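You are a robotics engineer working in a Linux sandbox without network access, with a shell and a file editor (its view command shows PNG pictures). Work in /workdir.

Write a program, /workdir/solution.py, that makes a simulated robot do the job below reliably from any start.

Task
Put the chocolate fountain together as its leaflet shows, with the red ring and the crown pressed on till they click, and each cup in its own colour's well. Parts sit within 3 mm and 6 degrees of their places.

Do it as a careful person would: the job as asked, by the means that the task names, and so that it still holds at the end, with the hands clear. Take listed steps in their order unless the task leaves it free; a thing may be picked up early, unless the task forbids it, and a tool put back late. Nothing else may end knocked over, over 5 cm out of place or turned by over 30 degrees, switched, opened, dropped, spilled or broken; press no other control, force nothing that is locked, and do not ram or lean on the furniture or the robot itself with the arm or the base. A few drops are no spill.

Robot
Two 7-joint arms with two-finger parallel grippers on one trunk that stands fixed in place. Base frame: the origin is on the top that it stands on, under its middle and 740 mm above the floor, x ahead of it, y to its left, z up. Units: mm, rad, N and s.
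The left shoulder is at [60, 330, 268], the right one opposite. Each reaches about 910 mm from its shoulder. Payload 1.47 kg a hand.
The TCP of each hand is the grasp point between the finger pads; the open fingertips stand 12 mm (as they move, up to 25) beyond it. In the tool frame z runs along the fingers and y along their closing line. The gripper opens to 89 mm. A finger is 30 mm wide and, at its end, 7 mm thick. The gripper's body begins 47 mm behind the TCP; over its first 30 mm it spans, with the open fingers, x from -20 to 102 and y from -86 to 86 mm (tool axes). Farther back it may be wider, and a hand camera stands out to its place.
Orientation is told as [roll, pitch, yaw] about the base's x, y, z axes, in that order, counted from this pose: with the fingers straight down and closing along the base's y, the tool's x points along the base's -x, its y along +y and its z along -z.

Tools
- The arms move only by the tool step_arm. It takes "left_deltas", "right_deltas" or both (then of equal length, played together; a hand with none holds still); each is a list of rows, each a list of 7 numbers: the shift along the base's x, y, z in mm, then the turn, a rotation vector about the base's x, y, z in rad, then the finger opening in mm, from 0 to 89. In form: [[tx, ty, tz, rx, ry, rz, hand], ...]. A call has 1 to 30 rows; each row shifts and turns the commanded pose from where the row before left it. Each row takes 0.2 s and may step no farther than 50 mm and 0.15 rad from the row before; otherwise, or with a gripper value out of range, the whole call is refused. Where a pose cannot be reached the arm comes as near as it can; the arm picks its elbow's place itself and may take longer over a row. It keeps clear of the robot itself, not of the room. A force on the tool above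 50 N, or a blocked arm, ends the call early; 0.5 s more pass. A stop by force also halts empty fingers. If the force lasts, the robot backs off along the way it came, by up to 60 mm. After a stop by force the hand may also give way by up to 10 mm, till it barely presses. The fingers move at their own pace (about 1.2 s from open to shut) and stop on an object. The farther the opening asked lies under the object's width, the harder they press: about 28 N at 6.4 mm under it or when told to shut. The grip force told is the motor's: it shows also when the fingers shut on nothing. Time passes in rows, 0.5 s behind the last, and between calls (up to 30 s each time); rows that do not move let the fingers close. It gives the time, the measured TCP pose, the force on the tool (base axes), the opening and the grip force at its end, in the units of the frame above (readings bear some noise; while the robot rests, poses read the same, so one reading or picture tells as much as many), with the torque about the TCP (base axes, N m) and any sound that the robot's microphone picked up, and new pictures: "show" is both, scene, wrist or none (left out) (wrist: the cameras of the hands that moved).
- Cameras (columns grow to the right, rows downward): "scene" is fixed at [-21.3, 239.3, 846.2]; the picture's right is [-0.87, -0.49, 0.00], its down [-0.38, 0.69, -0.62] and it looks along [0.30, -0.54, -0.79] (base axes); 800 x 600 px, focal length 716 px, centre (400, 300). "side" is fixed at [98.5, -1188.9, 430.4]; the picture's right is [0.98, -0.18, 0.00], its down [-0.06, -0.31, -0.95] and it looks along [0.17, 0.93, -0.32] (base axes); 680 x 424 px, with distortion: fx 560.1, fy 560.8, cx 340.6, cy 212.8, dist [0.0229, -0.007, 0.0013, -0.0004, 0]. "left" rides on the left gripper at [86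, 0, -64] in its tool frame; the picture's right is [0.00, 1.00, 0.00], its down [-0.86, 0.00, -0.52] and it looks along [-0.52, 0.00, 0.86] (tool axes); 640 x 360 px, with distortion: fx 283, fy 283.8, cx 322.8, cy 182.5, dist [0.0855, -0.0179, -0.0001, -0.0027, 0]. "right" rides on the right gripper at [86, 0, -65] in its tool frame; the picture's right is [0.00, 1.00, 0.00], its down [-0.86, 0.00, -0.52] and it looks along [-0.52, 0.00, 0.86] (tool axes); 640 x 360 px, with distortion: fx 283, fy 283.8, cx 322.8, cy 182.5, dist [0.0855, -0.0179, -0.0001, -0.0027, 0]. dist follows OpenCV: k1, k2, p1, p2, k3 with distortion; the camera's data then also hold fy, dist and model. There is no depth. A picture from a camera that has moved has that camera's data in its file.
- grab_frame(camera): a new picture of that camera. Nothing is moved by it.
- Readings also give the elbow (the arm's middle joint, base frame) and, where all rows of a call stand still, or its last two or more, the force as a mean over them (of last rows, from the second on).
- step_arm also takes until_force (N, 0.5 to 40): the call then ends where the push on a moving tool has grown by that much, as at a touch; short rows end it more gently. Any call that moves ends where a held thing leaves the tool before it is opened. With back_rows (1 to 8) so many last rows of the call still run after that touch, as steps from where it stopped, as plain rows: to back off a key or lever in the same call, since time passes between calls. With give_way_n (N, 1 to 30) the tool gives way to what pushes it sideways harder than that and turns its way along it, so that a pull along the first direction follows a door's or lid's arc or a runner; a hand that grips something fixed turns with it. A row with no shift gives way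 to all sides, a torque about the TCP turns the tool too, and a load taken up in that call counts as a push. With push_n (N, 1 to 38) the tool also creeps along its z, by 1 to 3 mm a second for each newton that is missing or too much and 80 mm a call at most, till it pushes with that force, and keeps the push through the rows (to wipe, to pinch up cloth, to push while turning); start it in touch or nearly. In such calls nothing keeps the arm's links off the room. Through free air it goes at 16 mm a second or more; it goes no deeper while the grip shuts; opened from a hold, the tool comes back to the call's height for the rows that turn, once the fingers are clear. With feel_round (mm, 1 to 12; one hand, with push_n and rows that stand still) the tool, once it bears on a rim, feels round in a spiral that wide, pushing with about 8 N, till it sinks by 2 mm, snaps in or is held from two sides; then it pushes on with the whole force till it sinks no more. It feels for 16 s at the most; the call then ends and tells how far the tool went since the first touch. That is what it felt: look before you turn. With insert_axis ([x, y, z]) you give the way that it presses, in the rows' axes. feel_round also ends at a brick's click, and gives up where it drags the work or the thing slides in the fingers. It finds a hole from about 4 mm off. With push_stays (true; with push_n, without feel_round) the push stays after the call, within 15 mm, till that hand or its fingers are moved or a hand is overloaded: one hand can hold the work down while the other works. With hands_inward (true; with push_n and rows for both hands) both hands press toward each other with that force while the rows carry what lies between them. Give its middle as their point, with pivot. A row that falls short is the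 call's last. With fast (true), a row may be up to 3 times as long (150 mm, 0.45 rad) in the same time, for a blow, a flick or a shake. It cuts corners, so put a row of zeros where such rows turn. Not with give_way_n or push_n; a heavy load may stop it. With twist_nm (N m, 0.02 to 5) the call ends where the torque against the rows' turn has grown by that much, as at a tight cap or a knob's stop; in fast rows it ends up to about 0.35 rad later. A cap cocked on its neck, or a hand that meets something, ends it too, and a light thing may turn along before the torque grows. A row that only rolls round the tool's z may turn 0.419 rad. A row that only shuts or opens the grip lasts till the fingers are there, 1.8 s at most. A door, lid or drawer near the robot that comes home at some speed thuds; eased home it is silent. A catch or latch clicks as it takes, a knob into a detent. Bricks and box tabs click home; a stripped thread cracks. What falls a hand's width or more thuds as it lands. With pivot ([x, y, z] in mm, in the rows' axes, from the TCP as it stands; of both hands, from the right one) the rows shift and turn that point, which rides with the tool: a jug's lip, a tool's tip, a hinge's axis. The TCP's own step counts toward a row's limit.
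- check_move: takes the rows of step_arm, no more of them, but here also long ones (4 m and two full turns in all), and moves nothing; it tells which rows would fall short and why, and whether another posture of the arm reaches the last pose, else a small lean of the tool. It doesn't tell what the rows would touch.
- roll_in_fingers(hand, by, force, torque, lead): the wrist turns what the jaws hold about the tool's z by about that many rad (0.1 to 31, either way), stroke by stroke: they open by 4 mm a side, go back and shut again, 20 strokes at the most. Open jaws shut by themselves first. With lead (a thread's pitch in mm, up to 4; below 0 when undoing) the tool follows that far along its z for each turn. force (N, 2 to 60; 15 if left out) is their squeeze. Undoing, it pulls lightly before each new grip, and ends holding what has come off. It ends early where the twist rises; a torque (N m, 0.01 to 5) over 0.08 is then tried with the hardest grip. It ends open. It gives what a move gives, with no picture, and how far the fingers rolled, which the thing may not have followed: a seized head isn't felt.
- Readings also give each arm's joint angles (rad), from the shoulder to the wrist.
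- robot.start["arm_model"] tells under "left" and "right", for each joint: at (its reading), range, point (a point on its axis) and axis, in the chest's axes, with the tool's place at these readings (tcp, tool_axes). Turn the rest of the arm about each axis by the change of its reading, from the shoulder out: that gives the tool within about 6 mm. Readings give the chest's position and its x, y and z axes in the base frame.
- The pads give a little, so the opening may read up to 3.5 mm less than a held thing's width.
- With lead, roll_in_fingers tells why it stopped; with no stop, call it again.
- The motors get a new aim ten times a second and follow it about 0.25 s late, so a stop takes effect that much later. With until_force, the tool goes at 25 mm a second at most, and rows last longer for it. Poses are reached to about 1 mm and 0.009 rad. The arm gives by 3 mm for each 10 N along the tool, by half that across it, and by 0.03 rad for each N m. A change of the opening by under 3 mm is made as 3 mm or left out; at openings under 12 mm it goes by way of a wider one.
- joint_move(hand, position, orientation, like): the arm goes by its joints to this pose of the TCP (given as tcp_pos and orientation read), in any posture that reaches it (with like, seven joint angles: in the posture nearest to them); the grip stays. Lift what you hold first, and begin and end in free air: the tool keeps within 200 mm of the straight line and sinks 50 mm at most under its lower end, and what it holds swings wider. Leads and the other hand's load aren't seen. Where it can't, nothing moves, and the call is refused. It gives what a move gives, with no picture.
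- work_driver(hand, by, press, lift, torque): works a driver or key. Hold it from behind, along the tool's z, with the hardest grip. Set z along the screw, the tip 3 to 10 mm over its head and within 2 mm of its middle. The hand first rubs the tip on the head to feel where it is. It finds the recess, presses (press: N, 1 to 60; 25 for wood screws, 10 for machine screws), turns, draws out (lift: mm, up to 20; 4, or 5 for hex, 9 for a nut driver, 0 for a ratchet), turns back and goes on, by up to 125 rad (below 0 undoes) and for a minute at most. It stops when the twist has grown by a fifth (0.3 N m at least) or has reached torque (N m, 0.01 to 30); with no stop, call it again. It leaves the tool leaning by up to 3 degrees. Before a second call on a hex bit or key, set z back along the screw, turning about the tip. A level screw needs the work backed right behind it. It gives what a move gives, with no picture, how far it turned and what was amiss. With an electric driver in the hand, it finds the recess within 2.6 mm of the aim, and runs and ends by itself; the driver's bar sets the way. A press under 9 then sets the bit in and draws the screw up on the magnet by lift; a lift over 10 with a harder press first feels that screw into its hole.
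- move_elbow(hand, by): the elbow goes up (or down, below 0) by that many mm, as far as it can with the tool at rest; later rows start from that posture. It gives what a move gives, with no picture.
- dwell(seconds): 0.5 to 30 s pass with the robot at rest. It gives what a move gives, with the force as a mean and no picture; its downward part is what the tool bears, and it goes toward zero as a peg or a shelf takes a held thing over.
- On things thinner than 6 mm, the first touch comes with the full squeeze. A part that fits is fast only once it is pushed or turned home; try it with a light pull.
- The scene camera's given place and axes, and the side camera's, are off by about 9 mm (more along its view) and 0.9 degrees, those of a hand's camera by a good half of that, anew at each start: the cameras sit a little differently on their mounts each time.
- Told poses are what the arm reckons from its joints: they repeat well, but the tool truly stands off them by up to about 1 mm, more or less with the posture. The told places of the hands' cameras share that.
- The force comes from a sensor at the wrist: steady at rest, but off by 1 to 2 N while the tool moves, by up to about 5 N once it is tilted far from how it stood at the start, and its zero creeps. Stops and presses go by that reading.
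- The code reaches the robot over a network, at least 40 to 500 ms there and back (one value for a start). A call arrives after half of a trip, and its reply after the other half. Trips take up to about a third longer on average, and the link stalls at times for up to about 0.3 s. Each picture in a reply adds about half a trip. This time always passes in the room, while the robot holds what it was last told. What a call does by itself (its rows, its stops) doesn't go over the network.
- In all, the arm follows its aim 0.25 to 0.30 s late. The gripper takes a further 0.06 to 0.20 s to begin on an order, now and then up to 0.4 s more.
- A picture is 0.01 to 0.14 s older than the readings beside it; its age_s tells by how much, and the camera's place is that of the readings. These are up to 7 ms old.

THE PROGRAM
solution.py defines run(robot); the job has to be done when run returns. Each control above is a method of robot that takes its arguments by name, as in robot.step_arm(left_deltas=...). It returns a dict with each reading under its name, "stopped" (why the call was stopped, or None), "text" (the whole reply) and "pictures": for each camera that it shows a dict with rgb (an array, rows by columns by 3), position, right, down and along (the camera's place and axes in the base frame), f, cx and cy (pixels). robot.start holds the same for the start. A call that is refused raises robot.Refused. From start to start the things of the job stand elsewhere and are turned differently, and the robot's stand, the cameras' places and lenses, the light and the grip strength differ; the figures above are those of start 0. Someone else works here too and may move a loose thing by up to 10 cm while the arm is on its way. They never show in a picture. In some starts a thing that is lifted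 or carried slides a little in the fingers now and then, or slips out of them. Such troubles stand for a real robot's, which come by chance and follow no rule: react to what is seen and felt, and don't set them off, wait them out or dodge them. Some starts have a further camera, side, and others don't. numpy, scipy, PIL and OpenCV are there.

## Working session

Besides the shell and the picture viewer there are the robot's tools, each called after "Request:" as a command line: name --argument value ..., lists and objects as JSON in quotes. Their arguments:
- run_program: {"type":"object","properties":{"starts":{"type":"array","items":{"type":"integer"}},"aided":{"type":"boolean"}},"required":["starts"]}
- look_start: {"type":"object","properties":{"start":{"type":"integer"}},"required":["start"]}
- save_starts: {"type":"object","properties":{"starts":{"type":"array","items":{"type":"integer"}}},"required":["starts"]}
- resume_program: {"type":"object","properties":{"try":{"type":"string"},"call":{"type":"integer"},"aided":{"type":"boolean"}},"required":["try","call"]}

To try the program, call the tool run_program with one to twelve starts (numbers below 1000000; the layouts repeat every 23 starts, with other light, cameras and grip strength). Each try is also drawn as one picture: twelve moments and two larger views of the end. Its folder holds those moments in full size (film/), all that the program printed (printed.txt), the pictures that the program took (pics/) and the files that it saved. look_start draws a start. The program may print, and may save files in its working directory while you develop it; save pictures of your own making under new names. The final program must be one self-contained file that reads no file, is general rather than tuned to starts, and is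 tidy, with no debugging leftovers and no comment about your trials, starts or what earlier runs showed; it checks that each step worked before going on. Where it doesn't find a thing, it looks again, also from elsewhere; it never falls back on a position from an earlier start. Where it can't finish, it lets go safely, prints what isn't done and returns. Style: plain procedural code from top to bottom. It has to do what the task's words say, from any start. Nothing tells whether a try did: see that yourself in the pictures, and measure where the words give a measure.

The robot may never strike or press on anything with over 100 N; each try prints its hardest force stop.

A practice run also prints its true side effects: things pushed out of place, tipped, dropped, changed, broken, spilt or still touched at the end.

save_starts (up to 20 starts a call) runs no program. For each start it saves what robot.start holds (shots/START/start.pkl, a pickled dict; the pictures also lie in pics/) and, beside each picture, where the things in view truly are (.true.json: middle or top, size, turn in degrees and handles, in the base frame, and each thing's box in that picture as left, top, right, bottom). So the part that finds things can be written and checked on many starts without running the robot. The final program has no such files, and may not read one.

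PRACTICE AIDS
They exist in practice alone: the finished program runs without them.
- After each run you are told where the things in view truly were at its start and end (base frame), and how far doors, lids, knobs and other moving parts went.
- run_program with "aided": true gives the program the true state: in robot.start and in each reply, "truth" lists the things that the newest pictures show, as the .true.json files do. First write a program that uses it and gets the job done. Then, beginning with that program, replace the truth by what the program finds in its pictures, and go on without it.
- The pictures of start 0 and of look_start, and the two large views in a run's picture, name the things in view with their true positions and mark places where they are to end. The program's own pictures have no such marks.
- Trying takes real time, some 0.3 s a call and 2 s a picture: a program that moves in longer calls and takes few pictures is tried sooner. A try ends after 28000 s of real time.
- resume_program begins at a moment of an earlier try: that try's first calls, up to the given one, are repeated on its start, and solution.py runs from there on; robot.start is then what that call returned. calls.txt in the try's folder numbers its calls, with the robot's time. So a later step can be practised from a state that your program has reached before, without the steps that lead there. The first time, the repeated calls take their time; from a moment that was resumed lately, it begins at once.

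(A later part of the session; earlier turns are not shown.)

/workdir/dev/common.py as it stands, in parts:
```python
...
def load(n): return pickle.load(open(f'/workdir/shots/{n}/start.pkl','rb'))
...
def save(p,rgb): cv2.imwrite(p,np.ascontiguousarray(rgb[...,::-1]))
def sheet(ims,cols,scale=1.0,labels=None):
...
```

```bash
cd /workdir; ls; ls dev runs; cat dev/common.py dev/explib.py
```

```text
dev
pics
runs
shots
solution.py
start0
dev:
__pycache__
armmodel.py
body.py
cal100.pkl
common.py
explib.py
fitself.py
kin.py
meas.py
ov.py
rect.py

runs:
003_start2
004_start0
005_start0
006_start0
007_start1
008_start15
009_start100
010_start100
import pickle, json, glob, os, numpy as np, cv2
def load(n): return pickle.load(open(f'/workdir/shots/{n}/start.pkl','rb'))
def truth(n):
    T={}
    out=[]
    for f in sorted(glob.glob(f'/workdir/shots/{n}/pics/*.true.json')):
        for t in json.load(open(f))['things']:
            if not any(o['name']==t['name'] and o['centre']==t['centre'] for o in out): out.append(t)
    return out
def save(p,rgb): cv2.imwrite(p,np.ascontiguousarray(rgb[...,::-1]))
def sheet(ims,cols,scale=1.0,labels=None):
    ims=[cv2.resize(i,None,fx=scale,fy=scale,interpolation=cv2.INTER_AREA if scale<1 else cv2.INTER_CUBIC) for i in ims]
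    h=max(i.shape[0] for i in ims); w=max(i.shape[1] for i in ims)
    rows=(len(ims)+cols-1)//cols
    S=np.zeros((rows*h,cols*w,3),np.uint8)
    for k,i in enumerate(ims):
        r,c=divmod(k,cols); S[r*h:r*h+i.shape[0],c*w:c*w+i.shape[1]]=i
        if labels: cv2.putText(S,str(labels[k]),(c*w+4,r*h+18),0,0.6,(0,255,0),2)
    return S
import os, sys, pickle, time
import numpy as np, cv2
from scipy.spatial.transform import Rotation as Rot
R0=np.diag([-1.,1,-1])
def ori(rpy): return Rot.from_euler('xyz',rpy).as_matrix()@R0
def rpy_of(R): return Rot.from_matrix(R@R0).as_euler('xyz')
S={}
LOG=[]
def upd(r):
    S['r']=r
    return r
def pose(h): 
    r=S['r']; return np.array(r[h+'_tcp_pos'],float), ori(r[h+'_orientation'])
def rows_to(p0,Ra,p1,Rb,g,step=45,ang=0.14):
    rv=Rot.from_matrix(Rb@Ra.T).as_rotvec(); d=np.array(p1,float)-p0
    n=max(1,int(np.ceil(max(np.linalg.norm(d)/step,np.linalg.norm(rv)/ang))))
    return [[*map(float,d/n),*map(float,rv/n),float(g)] for _ in range(n)]
def go(robot,h,p,R=None,g=None,step=45,ang=0.14,**k):
    p0,Ra=pose(h)
    if R is None: R=Ra
    if g is not None: S[h]=g
    rows=rows_to(p0,Ra,p,R,S.get(h,89),step,ang)
    for i in range(0,len(rows),30):
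        r=upd(robot.step_arm(**{h+'_deltas':rows[i:i+30]},**k))
        if r['stopped']: print('STOP',r['stopped']); break
    p2,R2=pose(h)
    print('go',h,np.round(p,1),'err',np.round(p2-p,1),round(float(np.linalg.norm(Rot.from_matrix(R2@R.T).as_rotvec())),3),'t',r['clock'],'q',r[h+'_joint angles'],'F',r[h+'_force'],'w',r[h+'_gripper_width'],r[h+'_finger_force'])
    return r
def grip(robot,h,g):
    S[h]=g
    r=upd(robot.step_arm(**{h+'_deltas':[[0,0,0,0,0,0,g]]}))
    print('grip',g,r[h+'_gripper_width'],r[h+'_finger_force'],r['clock'],r['stopped'])
    return r
def snap(robot,cam,tag):
    r=robot.grab_frame(camera=cam)
    p=dict(r['pictures'][cam]); p['tag']=tag; p['cam']=cam
    p['state']={k:v for k,v in S['r'].items() if k not in('pictures',)}
    p['truth']=r.get('truth')
    LOG.append(p); pickle.dump(LOG,open('log.pkl','wb'))
    return p
def look_pose(target,dist,az,el):
    """tool pose that has the camera at dist from target, looking along heading az, el below level"""
    tilt=(np.pi/2-el)-np.arctan2(0.517,0.856)
    R=Rot.from_euler('z',az).as_matrix()@Rot.from_euler('y',-tilt).as_matrix()@R0
    a=R@np.array([-0.517,0,0.856])
    cam=np.array(target,float)-dist*a
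    return cam-R@np.array([86,0,-65.]),R
```

```bash
cd /workdir; cat dev/kin.py dev/body.py; cat solution.py
```

```text
import numpy as np
SHOULDER={'left':np.array([60.,330,268]),'right':np.array([60.,-330,268])}
SIGN={'left':np.array([-1,1,-1,1,-1,1,-1.]),'right':np.ones(7)}
LO=np.array([-3.054,-2.024,-3.054,-0.052,-3.054,-1.658,-3.054]); HI=np.array([3.054,2.059,3.054,3.159,3.054,3.106,3.054])
UPPER=np.array([52.5,0,293.]); FORE=np.array([-77.5,0,342.5]); HAND=np.array([-76,0,246.8])
def rot(axis,a):
    a=np.asarray(a,float); c,s=np.cos(a),np.sin(a); R=np.zeros(a.shape+(3,3)); i,j=(axis+1)%3,(axis+2)%3
    R[...,axis,axis]=1; R[...,i,i]=R[...,j,j]=c; R[...,i,j]=-s; R[...,j,i]=s
    return R
def fk(hand,q):
    """origins (...,8,3) and axes (...,8,3,3): foot, links 1..6, tool"""
    q=np.asarray(q,float)*SIGN[hand]
    R=[rot(2,0*q[...,0])]
    for j in range(7): R.append(R[-1]@rot(1 if j%2 else 2,q[...,j]+(np.pi if j==6 else 0)))
    s=SHOULDER[hand]+0*q[...,:3]; e=s+R[3]@UPPER; w=e+R[4]@FORE; t=w+R[6]@HAND
    return np.stack([s,s,s,s,e,w,w,t],-2),np.stack(R,-3)
def ik(hand,p,R,n=41):
    q7=np.linspace(-2.95,2.95,n)
    R6=R@rot(2,-q7-np.pi)
    d=np.einsum('nji,j->ni',R6,SHOULDER[hand]-p)+HAND
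    lu,lf=np.linalg.norm(UPPER),np.linalg.norm(FORE)
    with np.errstate(invalid='ignore'):
        q4=np.arccos(((d*d).sum(1)-lu*lu-lf*lf)/(2*lu*lf))+np.arctan2(52.5,293)+np.arctan2(77.5,342.5)
        u=-FORE-rot(1,-q4)@UPPER
        a=np.arcsin(-d[:,1]/u[:,0])
    out=[]
    for q5 in (a,np.pi-a):
        q6=np.arctan2(u[:,0]*np.cos(q5),u[:,2])-np.arctan2(d[:,0],d[:,2])
        R3=R6@rot(1,-q6)@rot(2,-q5)@rot(1,-q4)
        for f in (1,-1):
            out.append(np.stack([np.arctan2(f*R3[:,1,2],f*R3[:,0,2]),f*np.arccos(R3[:,2,2].clip(-1,1)),np.arctan2(f*R3[:,2,1],-f*R3[:,2,0]),q4,q5,q6,q7],1))
    q=np.concatenate(out)
    q=(q+np.pi-0.05)%(2*np.pi)-np.pi+0.05
    q=q*SIGN[hand]
    return q[((q>LO+0.03)&(q<HI-0.02)).all(1)]
def project(pic,P):
    v=np.asarray(P,float)-pic['position']; z=v@pic['along']; x=v@pic['right']/z; y=v@pic['down']/z
    k1,k2,p1,p2,k3=pic.get('dist',np.zeros(5)); r=x*x+y*y; k=1+k1*r+k2*r*r
    return np.stack([pic['cx']+pic['f']*(x*k+2*p1*x*y+p2*(r+2*x*x)),pic['cy']+pic.get('fy',pic['f'])*(y*k+p1*(r+2*y*y)+2*p2*x*y)],-1),z
import numpy as np
from kin import *
ARM=[(0,(0,0,-260),(0,0,-130),55),
(1,(0,5,-108),(0,-8,0),56),(1,(0,0,-40),(0,31,0),52),
(2,(0,76,0),(0,74,100),52),(2,(0,60,105),(0,0,110),48),(2,(0,0,40),(0,0,170),44),
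(3,(0,0,170),(52,5,293),46),
(4,(0,5,0),(0,-70,0),43),(4,(0,-65,0),(-70,-50,70),36),(4,(-77,0,90),(-77,0,170),42),
(5,(0,0,-170),(0,-55,-70),38),(5,(0,-55,-70),(0,-55,0),32),
(6,(0,-40,0),(5,7,0),42),(6,(0,0,0),(-76,0,0),38),(6,(-76,0,-10),(-76,0,80),39)]
def reach(w): return np.sqrt(55**2-(w/2-9)**2)-30
def hand_balls(w):
    e=reach(w); h=w/2
    half=[(x,h+3.5,e-z,3.5) for x in(-11.5,0,11.5) for z in(3.5,13,24,36)]+[(0,h+5.5,e-z,7) for z in(17,29,41)]
    half+=[(0,h+17,e-55,9),(0,h+31,e-72,13),(0,h+18,e-83,10)]+[(x,h+3,e-52,7) for x in(-8,8)]+[(x,39,-58,10) for x in(-9,9)]+[(0,28,-69,22),(0,22,-95,28),(0,13,-125,33)]
    b=np.array(half)
    return np.vstack([b,b*[1,-1,1,1],[(0,0,-69,22),(-37,0,-88,20),(-37,0,-103,20),(89,0,-73,17),(70,0,-97,10),(52,0,-108,10),(0,0,-160,39)]])
AB=np.array([(l,*p,r) for l,a,b,r in ARM for p in np.linspace(a,b,int(np.linalg.norm(np.subtract(a,b))/32)+2)])
L=np.r_[AB[:,0].astype(int),[7]*len(hand_balls(50))]
PAIR=(L[:,None]<=2)&(L[None]>=5)|(L[:,None]<=1)&(L[None]==4)|(L[:,None]==3)&(L[None]>=6)
I,J=np.nonzero(PAIR)
def balls(h,q,w=89):
    o,R=fk(h,q); S=np.vstack([AB[:,1:]*[1,-1 if h=='left' else 1,1,1],hand_balls(w)])
    return o[...,L,:]+np.einsum('...kij,kj->...ki',R[...,L,:,:],S[:,:3]),S[:,3]
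def selfgap(h,q,w=89):
    c,r=balls(h,q,w); return (np.linalg.norm(c[...,I,:]-c[...,J,:],axis=-1)-r[I]-r[J]).min(-1)
def cylgap(c,r,cyl):
    cyl=np.array(cyl,float) # x,y,r,z0,z1
    a=np.linalg.norm(c[...,None,:2]-cyl[:,:2],axis=-1)-cyl[:,2]; b=np.maximum(c[...,None,2]-cyl[:,4],cyl[:,3]-c[...,None,2])
    return (np.hypot(np.maximum(a,0),np.maximum(b,0))+np.minimum(np.maximum(a,b),0)-r[:,None]).min((-1,-2))
import sys; sys.path.insert(0,'/workdir/dev')
from explib import *
from body import *
def run(robot):
    upd(robot.start); d=np.radians
    p,_=pose('left')
    upd(robot.step_arm(left_deltas=rows_to(p,R0,[300,430,380],R0,89)))
    T={'base':(264,-317,65,87),'bowl':(191,-45,66,28),'auger':(395,-586,13,122),'tower':(317,-531,27,136),'large':(64,-532,52,27),'medium':(366,-158,43,27),'small':(416,-273,35,27),'cup':(201,-528,20,34),'cup2':(420,-509,20,34),'cup3':(318,-458,20,34),'ring':(231,-170,22,10),'crown':(373,-360,25,24),'well':(185,-315,40,20)}
    cyl=[(x,y,r,0,h) for x,y,r,h in T.values()]+[(-20,0,70,0,600)]
    def jm(q):
        o,R=fk('right',q)
        try: upd(robot.joint_move(hand='right',position=o[7].tolist(),orientation=rpy_of(R[7]).tolist(),like=q.tolist())); return True
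        except robot.Refused as e: print(e)
    for name in ('base','well','bowl','ring','medium','small','crown','cup','tower','auger','large'):
        x,y,r,h=T[name]; cands=[]
        for el in (88,60,35):
            for az in range(0,360,30):
                dist=165+(45 if name in('base','bowl','well') else 20 if h>100 else 0)
                p,R=look_pose([x,y,h*0.6],dist,d(az),d(el))
                best=None
                for pp in (p,p+[0,0,25]):
                    Q=ik('right',pp,R,61)
                    if not len(Q): continue
                    c,rr=balls('right',Q); c,rr=c[:,L>1],rr[L>1]
                    leaf=(((487-c[...,0])*0.85+c[...,2]*0.53)-rr).min(1)
                    ok=(selfgap('right',Q)>28)&(cylgap(c,rr,cyl)>10)&(leaf>15)&((c[...,2]-rr).min(1)>12)&(abs(Q[:,1])<1.5)&(Q[:,3]<2.95)&(abs(Q[:,2])<1.3)&(abs(Q[:,4])<1.6)&(abs(Q[:,0])<2.3)&(abs(Q[:,6])<2.7)
                    if ok.any():
                        Q=Q[ok]; best=(el,az,pp,R,Q[(abs(Q[:,2])+abs(Q[:,4])).argmin()]); break
                if best: cands.append(best)
        chosen=[]
        for el,n in ((88,2),(60,2),(35,2)):
            for k in range(n):
                c=[b for b in cands if b[0]==el and not any(b is o for o in chosen)]
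                if c: chosen.append(max(c,key=lambda b:min([abs((b[1]-o[1]+180)%360-180) for o in chosen]+[999])))
        print(name,[b[:2] for b in chosen])
        for el,az,p,R,q in chosen:
            up=np.array([p[0],p[1],max(270,p[2])]); Q=ik('right',up,R,121)
            if not len(Q) or not jm(Q[abs(Q-q).sum(1).argmin()]): continue
            go(robot,'right',p,R); snap(robot,'right',name); go(robot,'right',up,R)
```

```bash
cd /workdir; cat dev/meas.py dev/rect.py dev/ov.py
```

```text
from common import *; from kin import *; from explib import ori
from scipy.optimize import least_squares
from scipy.ndimage import map_coordinates
from scipy.spatial.transform import Rotation as Rot
LOG=pickle.load(open('../runs/010_start100/log.pkl','rb'))+pickle.load(open('../runs/009_start100/log.pkl','rb'))
XY={'base':(264,-317),'bowl':(191,-45),'auger':(395,-586),'tower':(317,-531),'large':(64,-532),'medium':(366,-158),'small':(416,-273),'cup':(201,-528),'cup2':(420,-509),'cup3':(318,-458),'ring':(231,-170),'crown':(373,-360)}
def corr(pic,k):
    A=np.stack([pic['right'],pic['down'],pic['along']],1); B=A@Rot.from_rotvec(k[3:6]/200).as_matrix()
    return dict(pic,position=pic['position']+A@k[:3],right=B[:,0],down=B[:,1],along=B[:,2])
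for l in LOG:
    g=cv2.GaussianBlur(np.log(l['rgb'].astype('f4')+20),(0,0),0.7)
    l['gx']=cv2.Sobel(g,-1,1,0)/8; l['gy']=cv2.Sobel(g,-1,0,1)/8
def strength(l,uv,n):
    sh=uv.shape[:-1]; m=uv.reshape(1,-1,2).astype('f4') if uv[...,0].size<30000 else uv.reshape(sh[0],-1,2).astype('f4')
    gx=cv2.remap(l['gx'],m,None,cv2.INTER_CUBIC).reshape(*sh,3); gy=cv2.remap(l['gy'],m,None,cv2.INTER_CUBIC).reshape(*sh,3)
    return np.linalg.norm(gx*n[...,:1]+gy*n[...,1:],axis=-1)
th=np.linspace(0,2*np.pi,48,endpoint=False)
def circ(c,xy,r,z):
    r=np.asarray(r,float)[...,None]; z=np.asarray(z,float)[...,None]
    f=lambda t:project(c,np.stack([xy[0]+r*np.cos(t),xy[1]+r*np.sin(t),z+0*r*t],-1))[0]
    a=f(th); d=f(th+.01)-a; n=d[...,::-1]*[1,-1]; return a,n/np.linalg.norm(n,axis=-1,keepdims=True)
C={'cup':[(20,34),(17,34)],'cup2':[(20,34),(17,34)],'cup3':[(20,34),(17,34)],'small':[(22,27),(19,27)],'medium':[(25,27),(22,27)],'large':[(28,27),(25,27)],'bowl':[(66,28)],'tower':[(18,136)],'crown':[(25,24)],'base':[(14.5,77)]}
def centres(k,XY,span):
    obs=[]
    for i,l in enumerate(LOG):
        c=corr(l,k)
        for n,cs in C.items():
            uv,z=project(c,[*XY[n],cs[0][1]]); m=cs[0][0]*283/z+8
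            if z<50 or z>330 or not(m<uv[0]<640-m and m<uv[1]<360-m) or (uv[1]+m>238 and abs(abs(uv[0]-322)-150)<60+m): continue
            a,nn=circ(c,XY[n],*np.array(cs).T); a=a.reshape(-1,2); nn=nn.reshape(-1,2); d=np.zeros(2)
            for sp,st in ((span,0.5),(0.6,0.1)):
                g=np.arange(-sp,sp+.01,st); D=np.stack(np.meshgrid(g,g),-1).reshape(-1,2)+d
                s=np.sqrt(strength(l,a+D[:,None],nn)).mean(1); d=D[s.argmax()]
            if s.max()>0.28: obs.append((i,n,uv+d))
    return obs
if __name__=='__main__':
    k=np.zeros(6); names=list(C)
    for span in (14,3,2):
        obs=centres(k,XY,span)
        def f(x):
            return np.concatenate([project(corr(LOG[i],x),[*x[6+2*names.index(n):8+2*names.index(n)],C[n][0][1]])[0]-uv for i,n,uv in obs])
        s=least_squares(f,np.r_[k,np.ravel([XY[n] for n in names])],loss='cauchy',f_scale=0.7); k=s.x[:6]
        for j,n in enumerate(names): XY[n]=s.x[6+2*j:8+2*j]
        print(len(obs),k.round(2),np.percentile(abs(s.fun),[50,80,95]).round(2))
    print({n:np.round(v,1).tolist() for n,v in XY.items()})
    pickle.dump((k,XY),open('cal100.pkl','wb'))
    ims=[]
    for n,rm,zm in (('base',70,95),('bowl',70,35),('large',57,35),('medium',50,35),('small',40,35),('crown',32,35),('ring',28,35),('cup',26,40),('tower',32,145),('auger',20,130)):
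        r,z=np.meshgrid(np.arange(2,rm,0.25),np.arange(zm,-3,-0.25)); H=np.zeros(r.shape); V=[l for l in LOG if l['tag']==n or n=='base' and l['tag']=='well']
        for l in V:
            a,nn=circ(corr(l,k),XY[n],r,z); H+=np.sqrt(strength(l,a,nn)).mean(-1)/len(V)
        H=H-cv2.GaussianBlur(H,(0,0),8); pk=(H==cv2.dilate(H,np.ones((9,7))))&(H>0.3*H.max())
        print(n,len(V),[(float(r[i,j]),float(z[i,j]),round(float(H[i,j]*100))) for i,j in sorted(zip(*np.nonzero(pk)),key=lambda t:-H[t])[:14]])
from common import *; from kin import *; from explib import ori
def rect(pic,o,u,v,ur,vr,s=3,grid=10,gain=1.0):
    U,V=np.meshgrid(np.arange(ur[0],ur[1],1/s),np.arange(vr[0],vr[1],1/s))
    uv,z=project(pic,o+U[...,None]*u+V[...,None]*v)
    im=cv2.remap(pic['rgb'],uv[...,0].astype('f4'),uv[...,1].astype('f4'),cv2.INTER_CUBIC)
    im=(255*(im/255.)**(1/gain)).astype(np.uint8)
    for a in range(int(np.ceil(ur[0]/grid))*grid,int(ur[1]),grid):
        for b in range(int(np.ceil(vr[0]/grid))*grid,int(vr[1]),grid):
            cv2.circle(im,(int((a-ur[0])*s),int((b-vr[0])*s)),2 if a==0 or b==0 else 1,(255,0,0) if a%50==0 or b%50==0 else (0,255,0),-1)
    return im
if __name__=='__main__':
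    L={l['tag']:l for l in pickle.load(open('../runs/005_start0/log.pkl','rb'))}
    ims=[]
    for t,ax,rg in (('grip_side_0',0,(-70,115)),('grip_front_open',1,(-95,95)),('grip_front_50',1,(-95,95))):
        l=L[t]; R=ori(l['state']['right_orientation']); p=np.array(l['state']['right_tcp_pos'])
        ims.append(rect(l,p,R[:,ax],R[:,2],rg,(-190,40),3.3,gain=1.6))
    save('/tmp/a.png',np.hstack(ims))
from common import *; from kin import *; from armmodel import ARM
def overlay(pic,h,q,sc=2):
    im=cv2.resize(pic['rgb'],None,fx=sc,fy=sc,interpolation=cv2.INTER_CUBIC); o,R=fk(h,q)
    cols=[(255,0,0),(0,200,0),(0,0,255),(255,160,0),(255,0,255),(0,200,200),(255,255,0),(255,60,60)]
    for l in range(8):
        m=np.zeros(im.shape[:2],np.uint8)
        for k,a,b,r in ARM:
            if k!=l: continue
            P=o[k]+np.linspace(a,b,25)@R[k].T
            u=np.random.default_rng(0).normal(size=(300,3)); u/=np.linalg.norm(u,axis=1)[:,None]
            uv,z=project(pic,(P[[0,-1]][:,None]+u*r).reshape(-1,3))
            if z.min()>30 and abs(uv).max()<3000: cv2.fillConvexPoly(m,cv2.convexHull((uv*sc).astype(np.int32)),255)
        cv2.drawContours(im,cv2.findContours(m,0,1)[0],-1,cols[l],1)
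    return im
if __name__=='__main__':
    L=pickle.load(open('../runs/007_start1/log.pkl','rb'))
    ims=[overlay(l,'right',l['state']['right_joint angles'],1.5)[::-1,::-1] for l in L if l['cam']=='left']
    save('/tmp/a.png',sheet(ims,2))
```

View /workdir/start0/pics/000_scene.png

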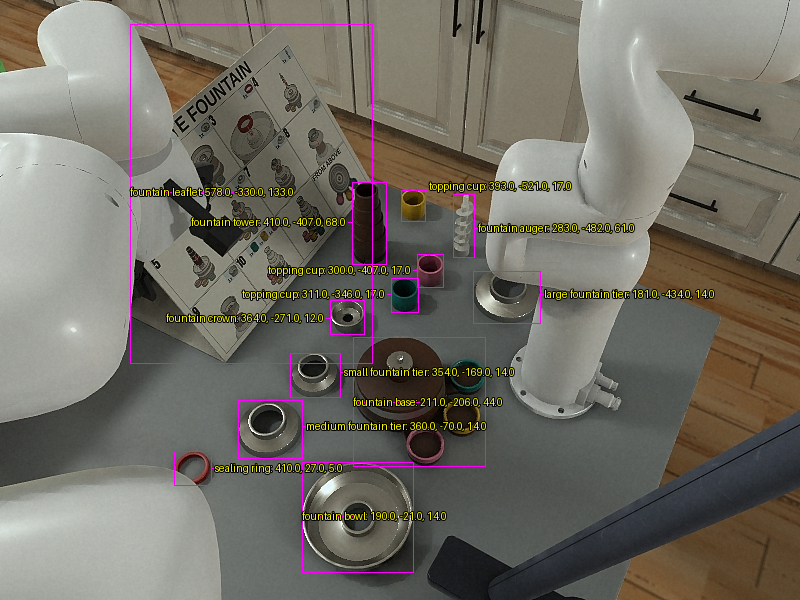

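```bash
cd /workdir/dev; cat > /tmp/v.py <<'E'
import sys; sys.path.insert(0,'/workdir/dev')
from common import *
L=pickle.load(open('/workdir/runs/010_start100/log.pkl','rb'))
print([(i,l['tag']) for i,l in enumerate(L)])
def show(tags,fn):
    V=[(i,l) for i,l in enumerate(L) if l['tag'] in tags]
    save(fn,sheet([l['rgb'][20:300,140:500] for i,l in V],4,1.35,[i for i,l in V]))
show(['base','well'],'/tmp/a.png'); show(['bowl','ring'],'/tmp/b.png')
E
python3 /tmp/v.py
```

```text
[(0, 'base'), (1, 'base'), (2, 'base'), (3, 'base'), (4, 'base'), (5, 'base'), (6, 'well'), (7, 'well'), (8, 'well'), (9, 'well'), (10, 'bowl'), (11, 'bowl'), (12, 'bowl'), (13, 'bowl'), (14, 'bowl'), (15, 'bowl'), (16, 'ring'), (17, 'ring'), (18, 'ring'), (19, 'ring'), (20, 'ring'), (21, 'ring'), (22, 'medium'), (23, 'medium'), (24, 'medium'), (25, 'medium'), (26, 'medium'), (27, 'medium'), (28, 'small'), (29, 'small'), (30, 'small'), (31, 'small'), (32, 'small'), (33, 'small'), (34, 'crown'), (35, 'crown'), (36, 'crown'), (37, 'crown'), (38, 'crown'), (39, 'crown'), (40, 'cup'), (41, 'cup'), (42, 'cup'), (43, 'cup'), (44, 'cup'), (45, 'cup'), (46, 'tower'), (47, 'tower'), (48, 'tower'), (49, 'tower'), (50, 'tower'), (51, 'tower'), (52, 'auger'), (53, 'auger'), (54, 'auger'), (55, 'auger'), (56, 'auger'), (57, 'auger'), (58, 'large'), (59, 'large'), (60, 'large'), (61, 'large')]
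```

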